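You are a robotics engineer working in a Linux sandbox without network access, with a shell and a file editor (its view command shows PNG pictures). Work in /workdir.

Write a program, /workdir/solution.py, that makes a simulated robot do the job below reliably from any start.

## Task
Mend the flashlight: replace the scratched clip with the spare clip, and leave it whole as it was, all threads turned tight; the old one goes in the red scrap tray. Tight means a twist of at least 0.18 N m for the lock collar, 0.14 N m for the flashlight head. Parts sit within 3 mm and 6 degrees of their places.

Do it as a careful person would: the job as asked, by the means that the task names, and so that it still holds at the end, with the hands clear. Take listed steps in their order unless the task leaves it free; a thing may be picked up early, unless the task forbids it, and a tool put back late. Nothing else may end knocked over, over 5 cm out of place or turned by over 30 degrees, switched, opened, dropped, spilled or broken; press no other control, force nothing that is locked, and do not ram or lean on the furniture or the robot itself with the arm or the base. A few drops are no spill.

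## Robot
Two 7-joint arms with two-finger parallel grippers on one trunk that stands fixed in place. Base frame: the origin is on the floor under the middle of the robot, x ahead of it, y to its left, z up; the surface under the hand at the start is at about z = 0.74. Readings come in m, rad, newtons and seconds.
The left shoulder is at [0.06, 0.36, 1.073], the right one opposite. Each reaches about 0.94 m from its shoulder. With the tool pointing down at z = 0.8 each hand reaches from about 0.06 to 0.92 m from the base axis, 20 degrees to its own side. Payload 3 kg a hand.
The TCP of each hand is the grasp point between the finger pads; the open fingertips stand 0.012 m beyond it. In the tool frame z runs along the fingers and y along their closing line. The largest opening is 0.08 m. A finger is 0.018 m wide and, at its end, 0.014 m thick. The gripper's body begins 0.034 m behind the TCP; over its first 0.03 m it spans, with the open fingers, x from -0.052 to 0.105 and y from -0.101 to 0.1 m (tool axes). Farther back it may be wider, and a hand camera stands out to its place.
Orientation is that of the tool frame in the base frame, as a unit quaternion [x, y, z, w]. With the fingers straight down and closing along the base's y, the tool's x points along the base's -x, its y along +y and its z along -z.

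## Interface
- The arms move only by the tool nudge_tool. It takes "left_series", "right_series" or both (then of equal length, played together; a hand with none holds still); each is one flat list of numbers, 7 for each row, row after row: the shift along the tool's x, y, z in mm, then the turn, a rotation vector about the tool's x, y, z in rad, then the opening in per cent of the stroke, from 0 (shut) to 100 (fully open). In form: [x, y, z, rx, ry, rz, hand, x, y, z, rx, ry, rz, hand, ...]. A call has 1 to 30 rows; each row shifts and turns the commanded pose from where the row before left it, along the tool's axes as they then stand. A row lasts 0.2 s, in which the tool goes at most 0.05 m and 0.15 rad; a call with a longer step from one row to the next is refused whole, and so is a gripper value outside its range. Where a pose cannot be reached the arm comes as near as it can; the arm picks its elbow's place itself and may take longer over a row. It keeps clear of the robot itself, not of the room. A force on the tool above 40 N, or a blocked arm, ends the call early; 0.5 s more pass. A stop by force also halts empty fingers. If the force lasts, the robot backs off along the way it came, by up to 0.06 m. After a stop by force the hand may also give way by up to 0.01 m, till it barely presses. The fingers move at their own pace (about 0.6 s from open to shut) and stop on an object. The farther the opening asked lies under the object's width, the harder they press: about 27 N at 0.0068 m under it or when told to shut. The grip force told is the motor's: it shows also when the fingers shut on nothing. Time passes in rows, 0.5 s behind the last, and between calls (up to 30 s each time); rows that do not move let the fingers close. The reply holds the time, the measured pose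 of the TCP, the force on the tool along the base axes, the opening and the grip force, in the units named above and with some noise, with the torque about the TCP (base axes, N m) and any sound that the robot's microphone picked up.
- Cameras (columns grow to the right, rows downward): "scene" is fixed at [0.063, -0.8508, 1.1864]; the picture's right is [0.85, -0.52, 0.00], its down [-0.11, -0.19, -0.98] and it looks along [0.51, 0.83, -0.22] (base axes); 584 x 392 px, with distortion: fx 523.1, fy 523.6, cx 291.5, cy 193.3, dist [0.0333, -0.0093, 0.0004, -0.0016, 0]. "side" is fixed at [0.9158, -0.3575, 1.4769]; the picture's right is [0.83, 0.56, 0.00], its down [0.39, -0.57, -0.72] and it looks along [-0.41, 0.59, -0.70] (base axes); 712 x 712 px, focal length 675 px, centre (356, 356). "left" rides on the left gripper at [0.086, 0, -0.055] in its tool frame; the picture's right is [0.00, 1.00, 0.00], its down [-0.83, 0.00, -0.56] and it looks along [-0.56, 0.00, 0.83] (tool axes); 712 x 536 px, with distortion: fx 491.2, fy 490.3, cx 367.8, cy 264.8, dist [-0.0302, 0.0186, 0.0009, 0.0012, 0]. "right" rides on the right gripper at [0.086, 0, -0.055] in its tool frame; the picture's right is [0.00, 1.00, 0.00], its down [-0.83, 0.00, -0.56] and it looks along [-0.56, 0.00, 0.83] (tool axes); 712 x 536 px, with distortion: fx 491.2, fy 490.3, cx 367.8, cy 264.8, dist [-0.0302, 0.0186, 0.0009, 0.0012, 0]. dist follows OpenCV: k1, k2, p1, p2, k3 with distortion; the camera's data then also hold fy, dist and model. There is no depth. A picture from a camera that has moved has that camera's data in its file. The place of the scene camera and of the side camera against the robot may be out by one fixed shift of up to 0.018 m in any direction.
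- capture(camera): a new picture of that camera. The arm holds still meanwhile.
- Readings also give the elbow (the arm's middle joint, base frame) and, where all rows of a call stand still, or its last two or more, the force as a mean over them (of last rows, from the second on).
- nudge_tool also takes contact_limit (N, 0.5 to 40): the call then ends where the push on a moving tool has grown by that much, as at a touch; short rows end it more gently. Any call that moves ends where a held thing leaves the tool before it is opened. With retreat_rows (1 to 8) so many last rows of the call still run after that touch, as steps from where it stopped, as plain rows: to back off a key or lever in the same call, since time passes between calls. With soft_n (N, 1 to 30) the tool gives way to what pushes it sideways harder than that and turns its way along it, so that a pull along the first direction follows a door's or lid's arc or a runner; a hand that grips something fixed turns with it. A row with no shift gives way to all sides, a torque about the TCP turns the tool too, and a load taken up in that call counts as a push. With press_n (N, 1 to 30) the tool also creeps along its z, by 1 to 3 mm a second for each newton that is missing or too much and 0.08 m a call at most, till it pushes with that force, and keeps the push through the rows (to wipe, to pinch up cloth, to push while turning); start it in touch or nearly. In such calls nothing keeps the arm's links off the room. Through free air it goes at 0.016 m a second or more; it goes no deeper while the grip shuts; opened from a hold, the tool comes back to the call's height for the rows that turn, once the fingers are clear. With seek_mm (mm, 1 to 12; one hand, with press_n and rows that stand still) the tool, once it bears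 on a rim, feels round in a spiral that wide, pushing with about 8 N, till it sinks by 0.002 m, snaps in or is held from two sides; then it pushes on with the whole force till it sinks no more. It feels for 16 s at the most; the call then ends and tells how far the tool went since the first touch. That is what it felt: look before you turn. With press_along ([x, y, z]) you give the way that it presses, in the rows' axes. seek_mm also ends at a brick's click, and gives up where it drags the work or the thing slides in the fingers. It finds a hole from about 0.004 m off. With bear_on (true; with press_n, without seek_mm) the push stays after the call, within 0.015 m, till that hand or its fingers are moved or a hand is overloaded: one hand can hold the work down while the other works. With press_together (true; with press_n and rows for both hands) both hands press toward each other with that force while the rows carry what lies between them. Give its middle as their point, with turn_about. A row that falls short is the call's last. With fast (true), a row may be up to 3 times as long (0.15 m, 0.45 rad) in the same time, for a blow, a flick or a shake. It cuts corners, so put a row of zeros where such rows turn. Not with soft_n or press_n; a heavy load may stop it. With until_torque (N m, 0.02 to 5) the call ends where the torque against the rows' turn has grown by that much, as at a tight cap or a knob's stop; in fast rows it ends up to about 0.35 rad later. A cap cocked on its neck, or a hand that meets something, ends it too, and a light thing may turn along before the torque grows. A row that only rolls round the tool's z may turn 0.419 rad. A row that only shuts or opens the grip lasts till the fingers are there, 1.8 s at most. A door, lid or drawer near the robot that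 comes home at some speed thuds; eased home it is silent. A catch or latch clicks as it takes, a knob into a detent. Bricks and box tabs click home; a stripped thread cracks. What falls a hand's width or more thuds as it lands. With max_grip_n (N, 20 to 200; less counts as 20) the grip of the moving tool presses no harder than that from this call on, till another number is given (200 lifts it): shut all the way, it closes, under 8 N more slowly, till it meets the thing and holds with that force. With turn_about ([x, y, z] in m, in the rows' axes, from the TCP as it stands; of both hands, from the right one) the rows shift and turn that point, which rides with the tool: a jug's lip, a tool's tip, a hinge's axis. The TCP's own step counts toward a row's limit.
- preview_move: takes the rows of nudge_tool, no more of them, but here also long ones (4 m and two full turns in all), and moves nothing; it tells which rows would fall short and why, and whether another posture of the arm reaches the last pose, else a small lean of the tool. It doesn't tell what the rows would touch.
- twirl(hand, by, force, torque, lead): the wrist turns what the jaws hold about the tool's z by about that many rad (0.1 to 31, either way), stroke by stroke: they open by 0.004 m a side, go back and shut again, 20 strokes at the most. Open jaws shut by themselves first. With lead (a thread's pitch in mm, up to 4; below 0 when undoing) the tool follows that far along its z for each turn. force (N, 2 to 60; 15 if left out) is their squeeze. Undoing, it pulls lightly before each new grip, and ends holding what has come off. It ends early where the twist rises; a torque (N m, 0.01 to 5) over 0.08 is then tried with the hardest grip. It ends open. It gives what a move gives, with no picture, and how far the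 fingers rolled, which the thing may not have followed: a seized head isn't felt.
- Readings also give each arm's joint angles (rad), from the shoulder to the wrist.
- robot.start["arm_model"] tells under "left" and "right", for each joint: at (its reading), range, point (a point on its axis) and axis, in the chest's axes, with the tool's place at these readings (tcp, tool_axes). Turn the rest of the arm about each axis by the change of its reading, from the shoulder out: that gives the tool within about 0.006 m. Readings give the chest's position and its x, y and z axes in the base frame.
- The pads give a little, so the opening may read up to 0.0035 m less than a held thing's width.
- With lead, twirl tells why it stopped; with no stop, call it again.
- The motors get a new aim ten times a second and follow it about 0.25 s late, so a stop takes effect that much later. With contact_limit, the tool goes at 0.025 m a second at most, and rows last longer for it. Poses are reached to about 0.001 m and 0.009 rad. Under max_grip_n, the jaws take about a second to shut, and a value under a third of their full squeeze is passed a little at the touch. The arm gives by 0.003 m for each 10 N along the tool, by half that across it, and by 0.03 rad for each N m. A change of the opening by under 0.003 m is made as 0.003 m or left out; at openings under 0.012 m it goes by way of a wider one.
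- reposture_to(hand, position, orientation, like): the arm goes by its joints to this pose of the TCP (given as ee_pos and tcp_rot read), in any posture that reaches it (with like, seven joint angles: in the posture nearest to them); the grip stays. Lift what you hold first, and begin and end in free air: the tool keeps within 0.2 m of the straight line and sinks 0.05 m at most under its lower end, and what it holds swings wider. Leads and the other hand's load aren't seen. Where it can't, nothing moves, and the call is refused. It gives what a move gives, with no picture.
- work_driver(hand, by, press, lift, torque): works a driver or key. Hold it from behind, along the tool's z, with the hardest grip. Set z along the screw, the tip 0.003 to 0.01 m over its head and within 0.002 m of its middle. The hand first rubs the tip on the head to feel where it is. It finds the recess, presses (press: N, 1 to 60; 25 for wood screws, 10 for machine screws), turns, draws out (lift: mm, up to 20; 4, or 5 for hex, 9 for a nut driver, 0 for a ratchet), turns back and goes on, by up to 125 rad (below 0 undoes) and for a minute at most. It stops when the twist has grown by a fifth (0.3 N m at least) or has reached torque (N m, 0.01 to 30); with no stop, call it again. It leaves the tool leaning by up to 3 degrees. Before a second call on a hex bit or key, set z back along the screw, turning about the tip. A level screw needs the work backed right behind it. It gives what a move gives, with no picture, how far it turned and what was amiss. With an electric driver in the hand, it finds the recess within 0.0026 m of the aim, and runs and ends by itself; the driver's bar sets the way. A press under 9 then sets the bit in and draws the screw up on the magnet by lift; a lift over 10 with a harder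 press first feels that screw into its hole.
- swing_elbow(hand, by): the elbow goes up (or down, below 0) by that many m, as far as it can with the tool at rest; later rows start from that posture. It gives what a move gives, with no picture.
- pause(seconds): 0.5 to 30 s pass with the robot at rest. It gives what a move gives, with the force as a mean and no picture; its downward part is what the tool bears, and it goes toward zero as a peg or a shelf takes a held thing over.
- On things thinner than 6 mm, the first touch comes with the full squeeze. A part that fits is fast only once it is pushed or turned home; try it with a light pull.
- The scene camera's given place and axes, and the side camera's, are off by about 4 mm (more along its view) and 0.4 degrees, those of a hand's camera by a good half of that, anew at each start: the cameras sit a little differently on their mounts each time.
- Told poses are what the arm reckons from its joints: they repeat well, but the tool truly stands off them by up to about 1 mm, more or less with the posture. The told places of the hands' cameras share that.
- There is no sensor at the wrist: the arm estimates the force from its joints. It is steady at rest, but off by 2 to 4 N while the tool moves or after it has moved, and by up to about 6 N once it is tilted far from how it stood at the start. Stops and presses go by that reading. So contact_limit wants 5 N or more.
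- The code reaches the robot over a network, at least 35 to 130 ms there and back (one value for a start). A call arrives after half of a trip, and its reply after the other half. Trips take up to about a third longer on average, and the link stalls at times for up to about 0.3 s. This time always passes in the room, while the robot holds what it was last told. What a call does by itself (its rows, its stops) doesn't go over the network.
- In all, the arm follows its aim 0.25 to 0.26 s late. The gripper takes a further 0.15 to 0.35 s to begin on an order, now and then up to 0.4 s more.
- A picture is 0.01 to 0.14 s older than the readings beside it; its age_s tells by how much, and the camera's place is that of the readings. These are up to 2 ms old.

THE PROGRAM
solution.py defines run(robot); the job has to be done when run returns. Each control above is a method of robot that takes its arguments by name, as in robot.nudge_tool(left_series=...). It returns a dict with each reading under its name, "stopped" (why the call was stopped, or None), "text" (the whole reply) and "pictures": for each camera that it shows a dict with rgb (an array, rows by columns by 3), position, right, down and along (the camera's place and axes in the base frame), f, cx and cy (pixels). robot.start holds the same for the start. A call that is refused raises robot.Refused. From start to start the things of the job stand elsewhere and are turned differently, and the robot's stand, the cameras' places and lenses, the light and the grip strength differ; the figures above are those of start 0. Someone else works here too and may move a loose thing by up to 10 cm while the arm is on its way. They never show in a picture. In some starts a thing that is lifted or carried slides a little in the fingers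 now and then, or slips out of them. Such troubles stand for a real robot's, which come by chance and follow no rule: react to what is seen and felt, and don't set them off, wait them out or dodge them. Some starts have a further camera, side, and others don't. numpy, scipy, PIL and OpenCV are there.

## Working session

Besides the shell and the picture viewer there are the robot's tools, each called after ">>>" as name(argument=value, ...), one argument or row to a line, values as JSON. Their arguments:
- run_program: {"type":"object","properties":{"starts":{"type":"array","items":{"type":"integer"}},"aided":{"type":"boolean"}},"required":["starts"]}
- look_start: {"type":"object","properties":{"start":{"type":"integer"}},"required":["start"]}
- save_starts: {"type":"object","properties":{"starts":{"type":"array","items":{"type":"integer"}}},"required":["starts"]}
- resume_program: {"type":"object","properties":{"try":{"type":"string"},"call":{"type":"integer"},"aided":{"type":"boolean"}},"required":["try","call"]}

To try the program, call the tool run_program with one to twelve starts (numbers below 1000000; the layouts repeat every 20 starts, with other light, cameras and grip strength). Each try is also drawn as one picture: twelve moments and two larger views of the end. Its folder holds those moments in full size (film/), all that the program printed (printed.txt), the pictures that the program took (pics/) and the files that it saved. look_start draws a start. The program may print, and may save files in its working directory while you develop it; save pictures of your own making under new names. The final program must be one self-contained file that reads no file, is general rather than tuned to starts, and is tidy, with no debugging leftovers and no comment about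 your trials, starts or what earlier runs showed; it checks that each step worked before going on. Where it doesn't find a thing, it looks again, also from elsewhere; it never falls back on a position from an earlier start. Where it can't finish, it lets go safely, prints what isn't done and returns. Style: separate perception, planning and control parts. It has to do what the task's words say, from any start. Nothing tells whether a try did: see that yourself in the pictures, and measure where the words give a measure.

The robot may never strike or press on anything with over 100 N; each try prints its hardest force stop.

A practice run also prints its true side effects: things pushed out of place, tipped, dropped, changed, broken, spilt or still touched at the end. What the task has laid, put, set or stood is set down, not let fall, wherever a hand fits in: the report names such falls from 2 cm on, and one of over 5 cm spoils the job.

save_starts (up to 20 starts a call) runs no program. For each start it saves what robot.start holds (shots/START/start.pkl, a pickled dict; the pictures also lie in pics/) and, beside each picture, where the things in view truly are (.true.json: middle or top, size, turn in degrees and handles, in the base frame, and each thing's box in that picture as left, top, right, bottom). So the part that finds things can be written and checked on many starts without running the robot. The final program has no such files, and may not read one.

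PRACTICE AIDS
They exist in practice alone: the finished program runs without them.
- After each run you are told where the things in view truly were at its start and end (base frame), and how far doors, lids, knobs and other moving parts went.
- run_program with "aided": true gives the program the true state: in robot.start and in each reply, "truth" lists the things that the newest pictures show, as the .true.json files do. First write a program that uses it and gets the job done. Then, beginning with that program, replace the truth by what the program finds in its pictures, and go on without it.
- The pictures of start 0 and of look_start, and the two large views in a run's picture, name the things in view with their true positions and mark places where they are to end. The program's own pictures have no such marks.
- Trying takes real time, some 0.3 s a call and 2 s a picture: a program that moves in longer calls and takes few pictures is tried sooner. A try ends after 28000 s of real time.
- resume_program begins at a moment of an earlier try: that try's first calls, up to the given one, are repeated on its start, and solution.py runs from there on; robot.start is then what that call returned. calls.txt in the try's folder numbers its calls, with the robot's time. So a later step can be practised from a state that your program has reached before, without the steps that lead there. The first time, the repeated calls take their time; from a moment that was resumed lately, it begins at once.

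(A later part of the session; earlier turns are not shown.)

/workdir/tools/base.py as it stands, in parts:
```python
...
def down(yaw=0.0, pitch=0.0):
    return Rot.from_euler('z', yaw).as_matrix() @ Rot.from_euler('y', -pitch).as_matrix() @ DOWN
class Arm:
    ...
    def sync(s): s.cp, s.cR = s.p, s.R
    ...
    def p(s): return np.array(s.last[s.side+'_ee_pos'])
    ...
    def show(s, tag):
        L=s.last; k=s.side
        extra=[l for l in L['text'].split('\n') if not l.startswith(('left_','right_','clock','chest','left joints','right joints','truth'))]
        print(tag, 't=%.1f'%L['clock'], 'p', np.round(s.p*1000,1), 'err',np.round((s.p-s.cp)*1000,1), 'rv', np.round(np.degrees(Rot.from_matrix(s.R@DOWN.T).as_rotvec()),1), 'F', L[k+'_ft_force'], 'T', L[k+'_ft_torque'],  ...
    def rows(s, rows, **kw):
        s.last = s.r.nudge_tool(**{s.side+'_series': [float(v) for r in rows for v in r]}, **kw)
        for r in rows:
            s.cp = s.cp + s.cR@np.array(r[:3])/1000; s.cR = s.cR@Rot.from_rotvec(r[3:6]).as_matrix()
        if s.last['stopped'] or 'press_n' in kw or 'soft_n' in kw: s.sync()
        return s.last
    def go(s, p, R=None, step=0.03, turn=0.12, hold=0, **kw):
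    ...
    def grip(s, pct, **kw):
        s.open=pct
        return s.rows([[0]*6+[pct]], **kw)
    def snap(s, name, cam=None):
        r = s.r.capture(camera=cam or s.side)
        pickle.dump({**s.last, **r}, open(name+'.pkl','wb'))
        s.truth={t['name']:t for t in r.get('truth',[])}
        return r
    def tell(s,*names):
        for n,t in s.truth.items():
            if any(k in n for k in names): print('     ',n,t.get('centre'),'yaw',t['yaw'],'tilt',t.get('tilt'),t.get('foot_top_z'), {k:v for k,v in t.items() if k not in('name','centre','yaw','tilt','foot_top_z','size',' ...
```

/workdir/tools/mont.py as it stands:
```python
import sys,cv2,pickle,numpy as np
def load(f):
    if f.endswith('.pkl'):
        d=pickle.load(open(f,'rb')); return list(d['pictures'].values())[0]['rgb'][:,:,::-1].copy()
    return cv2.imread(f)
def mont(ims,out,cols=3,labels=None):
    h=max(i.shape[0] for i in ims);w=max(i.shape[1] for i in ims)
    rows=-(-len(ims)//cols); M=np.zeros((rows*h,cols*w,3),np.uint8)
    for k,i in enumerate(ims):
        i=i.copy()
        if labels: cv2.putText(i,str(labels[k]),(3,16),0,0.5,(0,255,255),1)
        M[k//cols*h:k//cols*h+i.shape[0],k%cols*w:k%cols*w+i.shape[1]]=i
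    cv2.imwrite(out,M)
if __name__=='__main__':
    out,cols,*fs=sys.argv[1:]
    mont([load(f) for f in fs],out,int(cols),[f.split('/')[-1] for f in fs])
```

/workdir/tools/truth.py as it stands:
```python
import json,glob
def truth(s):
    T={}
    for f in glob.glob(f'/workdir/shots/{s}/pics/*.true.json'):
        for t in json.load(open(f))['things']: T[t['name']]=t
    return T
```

View /workdir/view/m.png

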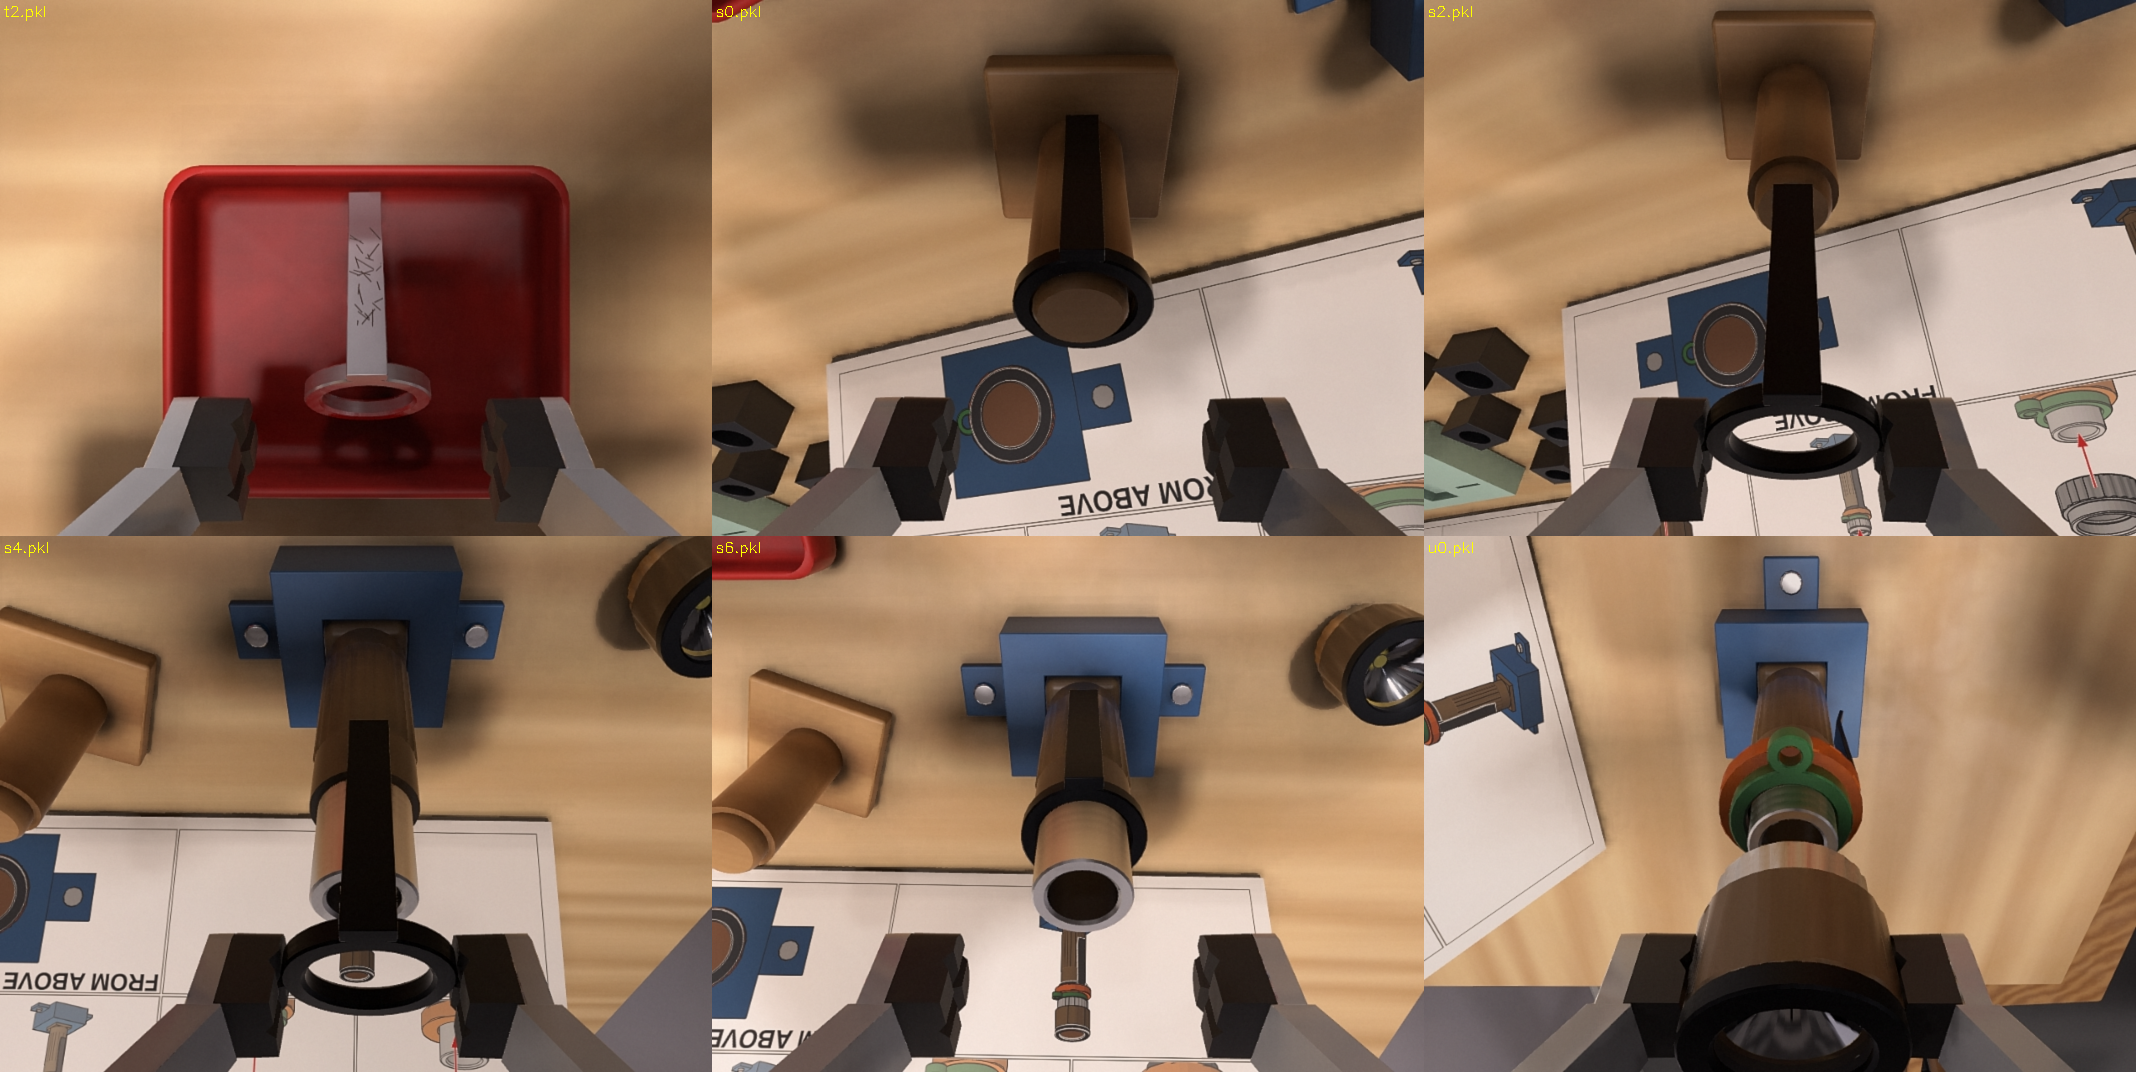

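```bash
cd /workdir; cat > tools/e1.py <<'E'
def run(robot):
    a=Arm(robot,'left')
    for k in range(9):
        a.grip(0)
        a.rows([[0,0,0.5/8,0,0,np.pi/8,0]]*8, until_torque=0.25); a.show('turn %d'%k)
        a.snap('tw'); a.tell('collar','head')
        if a.last['stopped']: break
        a.grip(65)
        a.rows([[0,0,0,0,0,-np.pi/8,65]]*8)
    for k in range(25):
        a.rows([[0,0,0,0,0,0.03,0]]); a.show('more')
        if k%5==4: a.snap('tw'); a.tell('collar','head','lanyard')
E
cat tools/base.py tools/e1.py > solution.py
```

```text
(no output)
```

>>> resume_program(
  try="008_start0",
  call=165,
  aided=true,
)

```text
start 0: the program ran to its end; ended at 282 s after 63 calls; force stops 0; side effects: light head is still touched; picture: runs/009_start0/film.png
truly, at the start (base frame, m): flashlight barrel middle [0.705, 0.17, 0.809], turned -90.0 degrees; spare clip middle [0.731, 0.042, 0.79], turned -112.0 degrees; grip ring middle [0.705, 0.17, 0.853], turned -90.0 degrees; lanyard ring middle [0.705, 0.165, 0.86], turned -90.0 degrees; lamp module middle [0.705, 0.17, 0.879], turned -90.0 degrees; lock collar middle [0.705, 0.17, 0.871], turned -90.0 degrees; flashlight head middle [0.705, 0.17, 0.887], turned -90.0 degrees; scratched clip middle [0.703, 0.17, 0.819], turned -90.0 degrees; red scrap tray top [0.61, 0.02, 0.744], turned -90.0 degrees; scrap tray middle [0.61, 0.02, 0.752], turned -90.0 degrees; clip peg middle [0.733, 0.041, 0.781], turned -112.0 degrees; plinth middle [0.83, -0.225, 0.754], turned -97.0 degrees
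truly, at the end (base frame, m): flashlight barrel middle [0.705, 0.17, 0.809], turned -91.0 degrees; spare clip middle [0.703, 0.17, 0.819], turned -94.0 degrees; grip ring middle [0.705, 0.171, 0.853], turned -92.0 degrees; lanyard ring middle [0.705, 0.166, 0.86], turned -92.0 degrees; lamp module middle [0.704, 0.17, 0.879], turned 38.0 degrees; lock collar middle [0.705, 0.17, 0.871], turned 39.0 degrees; flashlight head middle [0.705, 0.17, 0.887], turned 39.0 degrees; scratched clip middle [0.603, 0.02, 0.746], turned -89.0 degrees; red scrap tray top [0.609, 0.02, 0.744], turned -90.0 degrees; clip peg middle [0.733, 0.041, 0.781], turned -112.0 degrees; scrap tray middle [0.609, 0.02, 0.752], turned -90.0 degrees; leaflet middle [0.911, 0.063, 0.873], turned -91.0 degrees; plinth middle [0.83, -0.225, 0.754], turned -97.0 degrees
.68] gap 0.0404 26.5 stop  
more t=272.7 p [705.3 170.4 888.8] err [ 0.2 -0.2  0. ] rv [ 0.  -0.5 27.1] F [3.6, -1.4, 0.4] T [0.17, -0.13, 0.76] gap 0.0406 26.8 stop  
more t=273.5 p [705.9 170.6 888.8] err [0.8 0.  0. ] rv [-0.1  0.  24.8] F [2.1, -1.6, -0.2] T [0.0, -0.16, 0.6] gap 0.0407 26.6 stop  
more t=274.2 p [704.9 170.2 888.7] err [-0.2 -0.4 -0.1] rv [-0.1 -0.1 22.8] F [1.3, -0.2, 0.3] T [-0.01, -0.1, 0.54] gap 0.0408 26.3 stop  
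      lanyard ring [0.704, 0.166, 0.86] yaw -92.0 tilt 1 [0.857, 0.863] 
      lock collar [0.704, 0.17, 0.871] yaw 39.0 tilt 1 [0.863, 0.88] 
      flashlight head [0.704, 0.17, 0.888] yaw 39.0 tilt 1 [0.874, 0.901] 
more t=275.1 p [705.  170.1 888.7] err [-0.1 -0.5 -0.1] rv [-0.1  0.1 21.3] F [0.0, -2.0, -0.3] T [0.15, 0.0, 0.6] gap 0.0408 27.0 stop  
more t=275.9 p [705.4 170.4 888.7] err [ 0.3 -0.2 -0.1] rv [-0.1  0.1 19.8] F [0.8, -1.1, -0.5] T [0.15, -0.19, 0.55] gap 0.0408 26.9 stop  
more t=276.6 p [704.9 170.2 888.7] err [-0.2 -0.4 -0.1] rv [-0.1  0.1 17.9] F [-0.3, -0.6, -0.4] T [0.04, -0.09, 0.45] gap 0.0408 27.1 stop  
more t=277.4 p [704.7 170.  888.7] err [-0.4 -0.6 -0.1] rv [-0.1  0.2 16. ] F [-1.0, -1.6, -1.3] T [0.09, -0.01, 0.58] gap 0.0407 26.6 stop  
more t=278.2 p [705.1 170.1 888.7] err [ 0.  -0.5 -0.1] rv [ 0.1 -0.1 14.3] F [2.1, -1.9, 0.0] T [0.18, -0.2, 0.56] gap 0.0406 26.9 stop  
      lanyard ring [0.705, 0.166, 0.86] yaw -92.0 tilt 0 [0.857, 0.863] 
      lock collar [0.705, 0.17, 0.871] yaw 39.0 tilt 0 [0.863, 0.88] 
      flashlight head [0.705, 0.17, 0.887] yaw 39.0 tilt 0 [0.874, 0.901] 
more t=279.0 p [704.7 170.1 888.7] err [-0.4 -0.5 -0.1] rv [-0.1 -0.1 12.3] F [-0.5, -2.1, 0.0] T [-0.05, -0.13, 0.43] gap 0.0404 26.8 stop  
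more t=279.8 p [705.3 170.3 888.8] err [ 0.2 -0.3  0. ] rv [-0.1 -0.1 10.4] F [1.0, -1.3, 0.7] T [0.0, -0.21, 0.33] gap 0.0402 27.1 stop  
more t=280.6 p [705.  170.1 888.8] err [-0.1 -0.5  0. ] rv [-0.1  0.   8.9] F [-0.9, -2.0, 0.2] T [0.03, -0.09, 0.35] gap 0.04 27.3 stop  
more t=281.4 p [705.7 170.1 889. ] err [ 0.6 -0.5  0.2] rv [ 0.  -0.1  6.9] F [1.4, -1.2, 0.0] T [0.2, -0.09, 0.16] gap 0.0397 27.6 stop  
more t=282.1 p [704.7 170.1 888.8] err [-0.4 -0.5  0. ] rv [-0.1 -0.2  5.2] F [2.5, -1.4, -0.8] T [-0.03, 0.04, 0.25] gap 0.0394 27.1 stop  
      lanyard ring [0.705, 0.166, 0.86] yaw -92.0 tilt 0 [0.857, 0.863] 
      lock collar [0.705, 0.17, 0.871] yaw 39.0 tilt 0 [0.863, 0.88] 
      flashlight head [0.705, 0.17, 0.887] yaw 39.0 tilt 0 [0.874, 0.901]
```

```bash
cd /workdir; d=$(ls -d runs/* | tail -1); sed 's/err \[[^]]*\]//; s/ tilt 0//' $d/printed.txt | cut -c1-200 | head -48; tail -1 $d/calls.txt
```

```text
turn 0 t=216.9 p [705.  170.2 893.3]  rv [  0.1   0.1 -89.5] F [0.6, 0.2, 0.3] T [0.13, -0.08, -0.24] gap 0.0389 26.6 stop  
      lock collar [0.705, 0.17, 0.874] yaw -90.0 [0.865, 0.882] 
      flashlight head [0.705, 0.17, 0.89] yaw -90.0 [0.876, 0.904] 
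turn 1 t=225.3 p [704.7 169.7 892.1]  rv [  0.    0.  -89.8] F [1.0, -2.1, 0.2] T [0.21, -0.03, -0.21] gap 0.0389 27.1 stop  
      lock collar [0.705, 0.17, 0.873] yaw 90.0 [0.865, 0.882] 
      flashlight head [0.705, 0.17, 0.889] yaw 91.0 [0.876, 0.903] 
turn 2 t=232.8 p [705.  170.  891.4]  rv [ -0.1  -0.1 -90. ] F [1.3, -3.1, 1.6] T [0.14, -0.21, -0.11] gap 0.0389 26.8 stop  
      lock collar [0.705, 0.17, 0.873] yaw -90.0 [0.864, 0.881] 
      flashlight head [0.705, 0.17, 0.889] yaw -90.0 [0.875, 0.903] 
turn 3 t=241.2 p [704.8 169.4 890.8]  rv [  0.1   0.1 -89.8] F [0.0, -1.1, 3.2] T [0.1, -0.06, -0.11] gap 0.0389 26.8 stop  
      lock collar [0.705, 0.17, 0.872] yaw 90.0 [0.864, 0.881] 
      flashlight head [0.705, 0.17, 0.888] yaw 90.0 [0.875, 0.902] 
turn 4 t=248.6 p [705.2 169.8 889.7]  rv [ -0.3   0.1 -89.8] F [-1.1, -1.1, 1.2] T [-0.02, -0.11, -0.14] gap 0.0388 27.0 stop  
      lock collar [0.705, 0.17, 0.872] yaw -90.0 [0.863, 0.881] 
      flashlight head [0.705, 0.17, 0.888] yaw -90.0 [0.874, 0.902] 
turn 5 t=256.1 p [705.  169.7 889.1]  rv [  0.1   0.  -89.8] F [2.4, -2.3, -0.8] T [0.09, -0.27, 0.12] gap 0.0389 26.6 stop  
      lock collar [0.705, 0.17, 0.871] yaw 90.0 [0.863, 0.88] 
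      flashlight head [0.705, 0.17, 0.888] yaw 90.0 [0.874, 0.901] 
turn 6 t=262.4 p [705.1 170.6 888.8]  rv [-0.1  0.  47.4] F [1.8, -0.2, 0.8] T [0.06, -0.12, -0.11] gap 0.0388 27.5 stop stopped in row 4 (left hand): the torque grew by the amount asked; the 
      lock collar [0.704, 0.169, 0.871] yaw 41.0 [0.863, 0.88] 
      flashlight head [0.704, 0.169, 0.888] yaw 47.0 [0.874, 0.901] 
more t=263.2 p [705.1 170.3 888.8]  rv [-0.1  0.  45.9] F [1.3, -0.6, 0.2] T [-0.02, 0.04, 0.03] gap 0.0388 26.9 stop  
more t=264.0 p [705.2 170.5 888.8]  rv [-0.1  0.  44.9] F [1.2, -1.1, -0.3] T [-0.03, 0.06, 0.13] gap 0.0388 27.3 stop  
more t=264.8 p [705.4 170.6 888.8]  rv [-0.1  0.  42.9] F [1.5, -1.2, 0.0] T [0.09, 0.1, 0.11] gap 0.0388 27.4 stop  
more t=265.6 p [705.3 170.4 888.8]  rv [ 0.   0.1 41.4] F [1.8, -0.9, -0.1] T [0.3, -0.03, 0.21] gap 0.0389 26.7 stop  
more t=266.3 p [705.3 170.3 888.8]  rv [ 0.   0.  39.7] F [1.1, -1.7, 0.1] T [0.22, 0.07, 0.16] gap 0.0389 26.7 stop  
      lanyard ring [0.704, 0.165, 0.86] yaw -91.0 [0.857, 0.863] 
      lock collar [0.704, 0.169, 0.871] yaw 39.0 [0.863, 0.88] 
      flashlight head [0.704, 0.169, 0.888] yaw 40.0 [0.874, 0.901] 
more t=267.2 p [705.5 170.4 888.8]  rv [ 0.   0.1 38.5] F [1.3, -1.7, 0.0] T [0.21, 0.03, 0.55] gap 0.0389 27.0 stop  
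more t=268.0 p [705.5 170.4 888.7]  rv [-0.1  0.1 37.4] F [0.3, -2.5, -0.6] T [0.14, 0.03, 0.8] gap 0.039 27.3 stop  
more t=268.7 p [705.1 170.3 888.7]  rv [-0.1 -0.1 35.4] F [0.7, -2.5, -0.3] T [0.08, -0.01, 0.71] gap 0.0394 26.9 stop  
more t=269.5 p [705.  170.2 888.7]  rv [-0.1 -0.1 33.6] F [-0.1, -2.5, -0.1] T [0.07, 0.0, 0.81] gap 0.0397 26.9 stop  
more t=270.3 p [705.2 170.5 888.7]  rv [-0.1 -0.1 32.2] F [1.0, -3.0, 0.4] T [0.22, -0.08, 0.78] gap 0.0398 26.8 stop  
      lanyard ring [0.705, 0.166, 0.86] yaw -92.0 [0.857, 0.863] 
      lock collar [0.705, 0.17, 0.871] yaw 39.0 [0.863, 0.88] 
      flashlight head [0.705, 0.17, 0.887] yaw 38.0 [0.874, 0.901] 
more t=271.1 p [705.2 170.4 888.7]  rv [-0.1 -0.1 30.4] F [0.9, -2.1, 0.3] T [0.12, 0.06, 0.66] gap 0.0402 26.8 stop  
more t=271.9 p [705.7 170.4 888.7]  rv [ 0.  -0.2 28.2] F [1.7, -1.2, 0.1] T [0.24, 0.07, 0.68] gap 0.0404 26.5 stop  
more t=272.7 p [705.3 170.4 888.8]  rv [ 0.  -0.5 27.1] F [3.6, -1.4, 0.4] T [0.17, -0.13, 0.76] gap 0.0406 26.8 stop  
more t=273.5 p [705.9 170.6 888.8]  rv [-0.1  0.  24.8] F [2.1, -1.6, -0.2] T [0.0, -0.16, 0.6] gap 0.0407 26.6 stop  
more t=274.2 p [704.9 170.2 888.7]  rv [-0.1 -0.1 22.8] F [1.3, -0.2, 0.3] T [-0.01, -0.1, 0.54] gap 0.0408 26.3 stop  
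      lanyard ring [0.704, 0.166, 0.86] yaw -92.0 tilt 1 [0.857, 0.863] 
      lock collar [0.704, 0.17, 0.871] yaw 39.0 tilt 1 [0.863, 0.88] 
      flashlight head [0.704, 0.17, 0.888] yaw 39.0 tilt 1 [0.874, 0.901] 
more t=275.1 p [705.  170.1 888.7]  rv [-0.1  0.1 21.3] F [0.0, -2.0, -0.3] T [0.15, 0.0, 0.6] gap 0.0408 27.0 stop  
more t=275.9 p [705.4 170.4 888.7]  rv [-0.1  0.1 19.8] F [0.8, -1.1, -0.5] T [0.15, -0.19, 0.55] gap 0.0408 26.9 stop  
more t=276.6 p [704.9 170.2 888.7]  rv [-0.1  0.1 17.9] F [-0.3, -0.6, -0.4] T [0.04, -0.09, 0.45] gap 0.0408 27.1 stop  
228 282.2 s capture
```

```bash
cd /workdir
grep -c . runs/009_start0/printed.txt; grep -i -E "crack|sound|heard|click" runs/00[6-9]_start0/printed.txt | head; awk '$2>173 && $2<181' runs/008_start0/calls.txt
cat > tools/e1.py <<'E'
def run(robot):
    f=np.array([0.705,0.17,0.0])
    a=Arm(robot,'left')
    Z=lambda p,z: np.array([p[0],p[1],z])
    for k in range(3):
        a.go(Z(f,0.89+0.01*(k%2))); e=[np.round((a.p-a.cp)*1000,1).tolist()]
        goal=a.cp.copy()
        for j in range(3):
            a.go(a.cp+goal-a.p); e.append(np.round((a.p-goal)*1000,1).tolist())
        print(e); a.sync()
    for d in [(1,0),(2,0),(3,0),(-1,0),(-2,0),(-3,0),(0,1.5),(0,2.5),(0,-1.5),(0,-2.5)]:
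        g=f+np.array([*d,0])/1000
        a.go(Z(g,0.892)); p0=a.p
        a.go(Z(g,0.866),step=0.01,contact_limit=7)
        a.snap('x'); t=a.truth['grip ring']; b=a.truth['flashlight barrel']
        print(d, np.round((p0-f)[:2]*1000,1), np.round((a.p-f)*1000,1), bool(a.last['stopped']), a.last['left_ft_force'], t['centre'], t['tilt'], b['tilt'])
        a.go(Z(a.cp,0.892))
E
cat tools/base.py tools/e1.py > solution.py
```

```text
61
138 173.8 s nudge_tool
139 175.3 s nudge_tool
140 177.1 s nudge_tool
141 177.2 s capture
142 179.6 s nudge_tool
143 180.8 s nudge_tool
```

>>> resume_program(
  try="008_start0",
  call=140,
  aided=true,
)

```text
start 0: the program ran to its end; ended at 218 s after 52 calls; force stops 0; side effects: grip ring is still touched; picture: runs/010_start0/film.png
truly, at the start (base frame, m): flashlight barrel middle [0.705, 0.17, 0.809], turned -90.0 degrees; spare clip middle [0.731, 0.042, 0.79], turned -112.0 degrees; grip ring middle [0.705, 0.17, 0.853], turned -90.0 degrees; lanyard ring middle [0.705, 0.165, 0.86], turned -90.0 degrees; lamp module middle [0.705, 0.17, 0.879], turned -90.0 degrees; lock collar middle [0.705, 0.17, 0.871], turned -90.0 degrees; flashlight head middle [0.705, 0.17, 0.887], turned -90.0 degrees; scratched clip middle [0.703, 0.17, 0.819], turned -90.0 degrees; red scrap tray top [0.61, 0.02, 0.744], turned -90.0 degrees; scrap tray middle [0.61, 0.02, 0.752], turned -90.0 degrees; clip peg middle [0.733, 0.041, 0.781], turned -112.0 degrees; plinth middle [0.83, -0.225, 0.754], turned -97.0 degrees
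truly, at the end (base frame, m): flashlight barrel middle [0.705, 0.17, 0.809], turned -90.0 degrees; spare clip middle [0.703, 0.169, 0.819], turned -90.0 degrees; grip ring middle [0.704, 0.168, 0.885], turned -84.0 degrees; lanyard ring middle [0.606, 0.315, 0.743], turned -89.0 degrees; lamp module middle [0.685, 0.289, 0.756], turned 0.0 degrees; lock collar middle [0.685, 0.289, 0.748], turned 0.0 degrees; flashlight head middle [0.685, 0.289, 0.765], turned 0.0 degrees; scratched clip middle [0.603, 0.02, 0.746], turned -89.0 degrees; red scrap tray top [0.609, 0.02, 0.744], turned -90.0 degrees; clip peg middle [0.733, 0.041, 0.781], turned -112.0 degrees; scrap tray middle [0.609, 0.02, 0.752], turned -90.0 degrees; leaflet middle [0.911, 0.063, 0.873], turned -91.0 degrees; plinth middle [0.83, -0.225, 0.754], turned -97.0 degrees
[[0.1, -1.6, -0.4], [0.2, 1.5, 0.5], [0.5, -0.5, 0.1], [-0.7, 0.3, -0.4]]
[[0.7, 0.5, 0.0], [-1.0, -0.2, -0.1], [0.5, -0.1, 0.4], [0.4, 0.0, 0.3]]
[[-1.2, -1.0, -1.0], [1.3, 0.7, 0.5], [-0.1, -0.2, 0.4], [-0.2, -0.4, -0.7]]
(1, 0) [0.5 0.5] [8.000e-01 3.000e-01 8.661e+02] False [0.0, -1.2, 1.3] [0.705, 0.17, 0.857] 0 0
(2, 0) [1.6 0.3] [1.900e+00 6.000e-01 8.656e+02] False [-0.8, -1.8, 0.6] [0.706, 0.17, 0.856] 0 0
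(3, 0) [2.4 0.3] [3.300e+00 7.000e-01 8.789e+02] True [0.4, -0.7, 1.5] [0.707, 0.171, 0.871] 32 1
(-1, 0) [-1.2  0.1] [-1.600e+00 -6.000e-01  8.834e+02] True [0.8, -1.4, 0.3] [0.702, 0.17, 0.876] 7 0
(-2, 0) [-1.5  0. ] [-1.200e+00  1.000e-01  8.779e+02] True [0.8, -0.7, 2.3] [0.703, 0.17, 0.871] 21 0
(-3, 0) [-3.6 -0.2] [-3.000e+00  2.000e-01  8.799e+02] True [-0.3, -1.7, -0.2] [0.701, 0.17, 0.872] 22 0
(0, 1.5) [-1.   1.3] [1.000e-01 1.600e+00 8.829e+02] True [1.0, -0.7, 0.8] [0.704, 0.171, 0.876] 1 0
(0, 2.5) [-0.5  1.8] [-3.000e-01  2.600e+00  8.827e+02] True [-0.3, -2.1, 0.8] [0.704, 0.173, 0.876] 1 0
(0, -1.5) [-0.2 -1.1] [-2.000e-01 -1.900e+00  8.831e+02] True [1.1, -1.0, 0.1] [0.704, 0.168, 0.876] 1 0
(0, -2.5) [ 0.  -1.8] [ 1.000e-01 -1.900e+00  8.826e+02] True [0.4, 0.0, 0.4] [0.704, 0.168, 0.876] 1 0
```

```bash
cd /workdir
cat > tools/e1.py <<'E'
def run(robot):
    f=np.array([0.705,0.17,0.0])
    a=Arm(robot,'left')
    Z=lambda p,z: np.array([p[0],p[1],z])
    a.go(Z(f,0.99),down(0))
    for step,kw in [(0.1,{}),(0.5,{}),(2,{}),(2,dict(contact_limit=5)),(8,{})]:
        E=[]
        for k in range(24):
            a.rows([[0,0,step*(1 if k%8<4 else -1),0,0,0,100]],**kw); E.append((a.p-a.cp)*1000)
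        E=np.array(E); D=E-E.mean(0)
        print(step,kw,'mean',E.mean(0).round(2),'sd',E.std(0).round(2),'ac',((D[1:]*D[:-1]).mean(0)/D.var(0)).round(2))
    print(a.last['text'].split('\n')[-4:])
    a.rows([[0,0,0,0,0,0,100]]*3); print(a.last['text'])
E
cat tools/base.py tools/e1.py > solution.py
```

```text
(no output)
```

>>> run_program(
  starts=[0],
)

```text
start 0: the program ran to its end; ended at 97 s after 122 calls; force stops 0; side effects: none; picture: runs/011_start0/film.png
truly, at the start (base frame, m): flashlight barrel middle [0.705, 0.17, 0.809], turned -90.0 degrees; spare clip middle [0.731, 0.042, 0.79], turned -112.0 degrees; grip ring middle [0.705, 0.17, 0.853], turned -90.0 degrees; lanyard ring middle [0.705, 0.165, 0.86], turned -90.0 degrees; lamp module middle [0.705, 0.17, 0.879], turned -90.0 degrees; lock collar middle [0.705, 0.17, 0.871], turned -90.0 degrees; flashlight head middle [0.705, 0.17, 0.887], turned -90.0 degrees; scratched clip middle [0.703, 0.17, 0.819], turned -90.0 degrees; red scrap tray top [0.61, 0.02, 0.744], turned -90.0 degrees; scrap tray middle [0.61, 0.02, 0.752], turned -90.0 degrees; clip peg middle [0.733, 0.041, 0.781], turned -112.0 degrees; plinth middle [0.83, -0.225, 0.754], turned -97.0 degrees
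truly, at the end (base frame, m): flashlight barrel middle [0.705, 0.17, 0.809], turned -90.0 degrees; spare clip middle [0.731, 0.042, 0.79], turned -112.0 degrees; grip ring middle [0.705, 0.17, 0.853], turned -90.0 degrees; lanyard ring middle [0.705, 0.165, 0.86], turned -90.0 degrees; lamp module middle [0.705, 0.17, 0.879], turned -90.0 degrees; lock collar middle [0.705, 0.17, 0.871], turned -90.0 degrees; flashlight head middle [0.705, 0.17, 0.887], turned -90.0 degrees; scratched clip middle [0.703, 0.17, 0.819], turned -90.0 degrees; red scrap tray top [0.61, 0.02, 0.744], turned -90.0 degrees; clip peg middle [0.733, 0.041, 0.781], turned -112.0 degrees; leaflet middle [0.911, 0.063, 0.873], turned -91.0 degrees; scrap tray middle [0.61, 0.02, 0.752], turned -90.0 degrees; plinth middle [0.83, -0.225, 0.754], turned -97.0 degrees
solution.py:64: RuntimeWarning: divide by zero encountered in divide
  print(step,kw,'mean',E.mean(0).round(2),'sd',E.std(0).round(2),'ac',((D[1:]*D[:-1]).mean(0)/D.var(0)).round(2))
0.1 {} mean [-0.95 -0.3  -0.3 ] sd [0.05 0.   0.12] ac [-0.14   inf  0.64]
0.5 {} mean [-0.94 -0.3  -0.48] sd [0.09 0.1  0.29] ac [ 0.32  0.4  -0.72]
2 {} mean [-0.77 -0.25 -0.52] sd [0.13 0.13 0.28] ac [ 0.42 -0.25  0.08]
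2 {'contact_limit': 5} mean [-0.62 -0.23 -0.55] sd [0.16 0.11 0.13] ac [ 0.3  -0.04 -0.01]
8 {} mean [-0.6  -0.34 -0.54] sd [0.18 0.19 0.25] ac [-0.08  0.4  -0.09]
['right_elbow: [0.115, -0.3298, 1.394]', "left joints allow a turn about the tool's z of: [4.363, -1.92]", 'chest position: [0.0001, -0.0001, 1.0729]', 'chest axes: [[1.0, 0.0, -0.0001], [0.0, 1.0, 0.0], [0.0001, 0.0, 1.0]]']
clock: 96.9
left_ee_pos: [0.7043, 0.1695, 0.9893]
left_tcp_rot: [0.0, 1.0, 0.0, 0.0]
left_ft_force: [-0.3, -0.7, -0.4]
left_mean force: [-0.31, -0.74, -0.46]
left_ft_torque: [0.17, -0.14, -0.11]
left_finger_gap: 0.08
left_finger_force: 0.0
left_joint angles: [0.187, 0.452, 0.119, 1.658, -0.059, 1.037, 0.323]
left_elbow: [0.2659, 0.3109, 1.3209]
right_ee_pos: [0.5254, -0.1223, 1.0612]
right_tcp_rot: [0.0, 1.0, 0.0, 0.001]
right_ft_force: [0.2, -0.4, 0.5]
right_mean force: [0.06, -0.24, 0.58]
right_ft_torque: [0.0, 0.16, 0.01]
right_finger_gap: 0.08
right_finger_force: 0.1
right_joint angles: [0.382, -0.065, 0.089, 2.171, 0.005, 1.033, 0.468]
right_elbow: [0.115, -0.3298, 1.394]
left joints allow a turn about the tool's z of: [4.363, -1.92]
chest position: [-0.0, -0.0001, 1.0729]
chest axes: [[1.0, 0.0, 0.0], [0.0, 1.0, 0.0], [0.0, 0.0, 1.0]]
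```

```bash
cd /workdir
cat > tools/colours.py <<'E'
import sys; sys.path.insert(0,'tools')
from truth import truth
import pickle,cv2,numpy as np
def proj(p,P):
    R=np.array([p['right'],p['down'],p['along']]); K=np.array([[p['f'],0,p['cx']],[0,p.get('fy',p['f']),p['cy']],[0,0,1]])
    c=(np.array(P)-p['position'])@R.T
    return cv2.projectPoints(c,np.zeros(3),np.zeros(3),K,np.array(p.get('dist',[0]*5),float))[0][:,0]
for s in range(20):
    st=pickle.load(open(f'shots/{s}/start.pkl','rb')); T=truth(s)
    f=np.array(T['flashlight head']['centre']); t=np.array(T['red scrap tray']['top'])
    for cam in ['left','right']:
        p=st['pictures'][cam]; im=cv2.GaussianBlur(p['rgb'].astype(np.float32),(0,0),1.2)
        L=np.log(im+4); a=L[...,0]-L[...,1]; b=L[...,1]-L[...,2]; v=im.mean(2)
        w=(a>0.1)&(a<0.6)&(b>0.2)&(b<0.7)&(v>90)
        out='%2d %-5s f%3.0f %s wood a%.2f b%.2f v%3.0f n%.1f'%(s,cam,p['f'],p['rgb'].shape[1::-1],np.median(a[w]),np.median(b[w]),np.median(v[w]),np.std((p['rgb']-cv2.GaussianBlur(p['rgb'].astype(np.float32),(0,0),1.0))[w]))
        for n,P in [('tray',t),('blue',[f[0]-0.024,f[1]+0.02,0.77])]:
            u=proj(p,[P])[0].round().astype(int)
            if 0<=u[0]<im.shape[1] and 0<=u[1]<im.shape[0]: out+=' | %s %.2f %.2f %3.0f'%(n,a[u[1],u[0]]-np.median(a[w]),b[u[1],u[0]]-np.median(b[w]),v[u[1],u[0]])
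        if s%2==1 or s==0: print(out)
    if s%4==0:
        from scipy.spatial.transform import Rotation as Rot
        R=Rot.from_quat(st['right_tcp_rot']).as_matrix(); print('   mount',(R.T@(p['position']-st['right_ee_pos'])).round(4),(R.T@p['along']).round(3))
E
python3 tools/colours.py
```

```text
 0 left  f491 (712, 536) wood a0.23 b0.30 v135 n2.3 | tray 0.92 -0.24 113 | blue -0.60 -0.66  92
 0 right f491 (712, 536) wood a0.19 b0.30 v143 n2.0 | tray 0.88 -0.25 107
   mount [ 0.0851 -0.0014 -0.0551] [-0.562  0.     0.827]
 1 left  f491 (712, 536) wood a0.19 b0.29 v151 n1.4 | tray 0.98 -0.21 117 | blue -0.60 -0.66  96
 1 right f491 (712, 536) wood a0.18 b0.29 v165 n2.3 | tray 0.98 -0.24 115
 3 left  f491 (712, 536) wood a0.21 b0.33 v139 n2.8 | blue -0.61 -0.65 106
 3 right f491 (712, 536) wood a0.22 b0.36 v141 n1.9 | tray 0.91 -0.25 101 | blue -0.65 -0.70  90
   mount [ 0.0844 -0.0005 -0.0551] [-0.562  0.     0.827]
 5 left  f491 (712, 536) wood a0.18 b0.31 v143 n1.9 | blue -0.59 -0.64 119
 5 right f491 (712, 536) wood a0.21 b0.34 v145 n1.4 | tray 0.95 -0.23 100 | blue -0.63 -0.68  83
 7 left  f491 (712, 536) wood a0.19 b0.36 v138 n1.9 | blue -0.62 -0.67  99
 7 right f491 (712, 536) wood a0.19 b0.31 v150 n2.1 | tray 0.81 -0.25 115
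   mount [ 0.0845  0.0004 -0.055 ] [-0.563  0.     0.826]
 9 left  f491 (712, 536) wood a0.22 b0.30 v159 n2.0 | tray 0.88 -0.24 116 | blue -0.61 -0.66  88
 9 right f491 (712, 536) wood a0.16 b0.28 v160 n1.4 | tray 0.95 -0.24 112 | blue -0.65 -0.67 101
11 left  f491 (712, 536) wood a0.24 b0.35 v156 n2.7 | tray 0.90 -0.23  92 | blue -0.64 -0.67 105
11 right f491 (712, 536) wood a0.21 b0.30 v168 n2.8 | tray 1.00 -0.23  87 | blue -0.62 -0.67 106
   mount [ 0.0846  0.0011 -0.055 ] [-0.564  0.     0.826]
13 left  f491 (712, 536) wood a0.21 b0.30 v151 n1.6 | blue -0.67 -0.68 102
13 right f491 (712, 536) wood a0.20 b0.33 v164 n1.8 | tray 0.95 -0.24 115 | blue -0.65 -0.69  98
15 left  f491 (712, 536) wood a0.21 b0.31 v132 n2.0 | blue -0.64 -0.66 104
15 right f491 (712, 536) wood a0.32 b0.39 v163 n2.2 | tray 0.93 -0.23 121 | blue -0.62 -0.69  92
   mount [ 0.0858  0.0016 -0.055 ] [-0.563  0.003  0.826]
17 left  f491 (712, 536) wood a0.22 b0.33 v144 n2.0 | tray 1.04 -0.20 120 | blue -0.64 -0.67 112
17 right f491 (712, 536) wood a0.18 b0.31 v172 n2.1 | tray 1.10 -0.18 106 | blue -0.62 -0.67 106
19 left  f491 (712, 536) wood a0.18 b0.27 v159 n1.9 | tray 0.79 -0.25 100 | blue -0.55 -0.64  99
19 right f491 (712, 536) wood a0.19 b0.26 v170 n3.2 | tray 0.96 -0.23  81 | blue -0.60 -0.67  88
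```

```bash
cd /workdir; python3 -c "
import pickle,glob,numpy as np
from scipy.spatial.transform import Rotation as Rot
for f in sorted(glob.glob('runs/003*/*.pkl')+glob.glob('runs/007*/[gc]*.pkl')):
    d=pickle.load(open(f,'rb')); p=d['pictures']['left']
    R=Rot.from_quat(d['left_tcp_rot']).as_matrix(); print(f,(1000*R.T@(p['position']-d['left_ee_pos'])).round(1),(R.T@p['along']).round(4),(R.T@p['right']).round(4))
for s in range(0,20,3):
    d=pickle.load(open(f'shots/{s}/start.pkl','rb'))
    for c in ['left','right']:
        p=d['pictures'][c];R=Rot.from_quat(d[c+'_tcp_rot']).as_matrix(); print(s,c,(1000*R.T@(p['position']-d[c+'_ee_pos'])).round(1),(R.T@p['along']).round(4),(R.T@p['right']).round(4), p['f'],p['cx'],p['cy'])
print(list(pickle.load(open('runs/003_start0/top1.pkl','rb')).keys()))
"
```

```text
runs/003_start0/peg1.pkl [ 85.1  -0.6 -54.6] [-5.615e-01  8.000e-04  8.276e-01] [-8.0e-04  1.0e+00 -1.5e-03]
runs/003_start0/side1.pkl [ 85.7  -0.8 -54.1] [-0.5633  0.0023  0.8262] [ 8.0e-04  1.0e+00 -2.2e-03]
runs/003_start0/top1.pkl [ 85.3  -0.4 -54.2] [-5.630e-01  5.000e-04  8.265e-01] [-3.e-04  1.e+00 -7.e-04]
runs/003_start0/top2.pkl [ 85.2  -0.6 -54.5] [-5.628e-01  6.000e-04  8.266e-01] [-1.e-04  1.e+00 -9.e-04]
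runs/003_start0/top3.pkl [ 86.   -0.8 -54.2] [-5.623e-01 -1.000e-04  8.269e-01] [-5.e-04  1.e+00 -2.e-04]
runs/003_start0/top4.pkl [ 86.2  -0.4 -53.9] [-0.5638 -0.0011  0.8258] [-0.0018  1.     -0.    ]
runs/007_start0/c0.pkl [ 85.4  -0.3 -54.2] [-0.5621  0.0011  0.827 ] [-4.0e-04  1.0e+00 -1.7e-03]
runs/007_start0/c1.pkl [ 85.2  -0.4 -54.3] [-0.5621  0.0011  0.827 ] [-1.0e-04  1.0e+00 -1.4e-03]
runs/007_start0/c2.pkl [ 85.1  -0.8 -54.2] [-0.5622  0.0009  0.827 ] [-4.0e-04  1.0e+00 -1.4e-03]
runs/007_start0/c3.pkl [ 85.3  -0.2 -54. ] [-0.5618  0.001   0.8271] [-1.0e-04  1.0e+00 -1.2e-03]
runs/007_start0/c4.pkl [ 85.1  -0.5 -54.7] [-0.5611  0.0019  0.8279] [ 0.0015  1.     -0.0012]
runs/007_start0/g0.pkl [ 86.2  -0.7 -54.1] [-5.628e-01 -2.000e-04  8.266e-01] [-2.e-04  1.e+00  1.e-04]
runs/007_start0/g1.pkl [ 86.3  -0.8 -53.9] [-0.5635  0.0016  0.8261] [ 2.3e-03  1.0e+00 -4.0e-04]
runs/007_start0/g2.pkl [ 86.3  -0.6 -54.4] [-0.5629  0.002   0.8265] [ 0.0021  1.     -0.001 ]
runs/007_start0/g3.pkl [ 86.1  -0.4 -54. ] [-0.5629  0.0014  0.8265] [ 2.1e-03  1.0e+00 -2.0e-04]
runs/007_start0/g4.pkl [ 85.9  -0.5 -54. ] [-0.5633  0.0014  0.8262] [ 1.5e-03  1.0e+00 -5.0e-04]
0 left [ 85.2  -0.3 -54.2] [-5.617e-01  7.000e-04  8.273e-01] [-2.e-04  1.e+00 -1.e-03] 491.2 367.8 264.8
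0 right [ 85.1  -1.4 -55.1] [-5.615e-01  5.000e-04  8.274e-01] [-1.e-04  1.e+00 -6.e-04] 491.2 367.8 264.8
3 left [ 85.9  -1.  -54. ] [-5.623e-01 -8.000e-04  8.270e-01] [-3.e-04  1.e+00  8.e-04] 491.2 367.8 264.8
3 right [ 86.6  -1.6 -55.3] [-0.5618 -0.0019  0.8273] [-0.0013  1.      0.0014] 491.2 367.8 264.8
6 left [ 84.9   0.2 -54.3] [-5.625e-01  1.000e-04  8.268e-01] [-2.e-04  1.e+00 -3.e-04] 491.2 367.8 264.8
6 right [ 84.7  -0.6 -54.9] [-0.5626  0.0013  0.8267] [ 1.4e-03  1.0e+00 -6.0e-04] 491.2 367.8 264.8
9 left [ 86.2   0.3 -54.3] [-5.614e-01  6.000e-04  8.276e-01] [-0.0022  1.     -0.0023] 491.2 367.8 264.8
9 right [ 86.3   0.9 -55.2] [-5.607e-01  5.000e-04  8.280e-01] [-0.0016  1.     -0.0016] 491.2 367.8 264.8
12 left [ 85.5   1.  -54.4] [-5.637e-01  7.000e-04  8.260e-01] [-0.0016  1.     -0.0018] 491.2 367.8 264.8
12 right [ 84.6   1.1 -55. ] [-5.635e-01  5.000e-04  8.261e-01] [-0.0011  1.     -0.0014] 491.2 367.8 264.8
15 left [ 86.6  -0.6 -54. ] [-0.5619  0.      0.8273] [-8.e-04  1.e+00 -6.e-04] 491.2 367.8 264.8
15 right [ 87.3   0.2 -55.2] [-5.611e-01  1.000e-04  8.278e-01] [-8.e-04  1.e+00 -7.e-04] 491.2 367.8 264.8
18 left [ 85.   -0.3 -54.3] [-5.627e-01 -6.000e-04  8.267e-01] [4.e-04 1.e+00 9.e-04] 491.2 367.8 264.8
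18 right [ 85.   -0.7 -55.1] [-0.5626  0.      0.8267] [7.e-04 1.e+00 4.e-04] 491.2 367.8 264.8
['stopped', 'text', 'clock', 'left_ee_pos', 'left_tcp_rot', 'left_ft_force', 'left_ft_torque', 'left_finger_gap', 'left_finger_force', 'left_joint angles', 'left_elbow', 'right_ee_pos', 'right_tcp_rot', 'right_ft_force', 'right_ft_torque', 'right_finger_gap', 'right_finger_force', 'right_joint angles', 'right_elbow', "left joints allow a turn about the tool's z of", 'chest position', 'chest axes', 'truth', 'pictures', 'taken']
```

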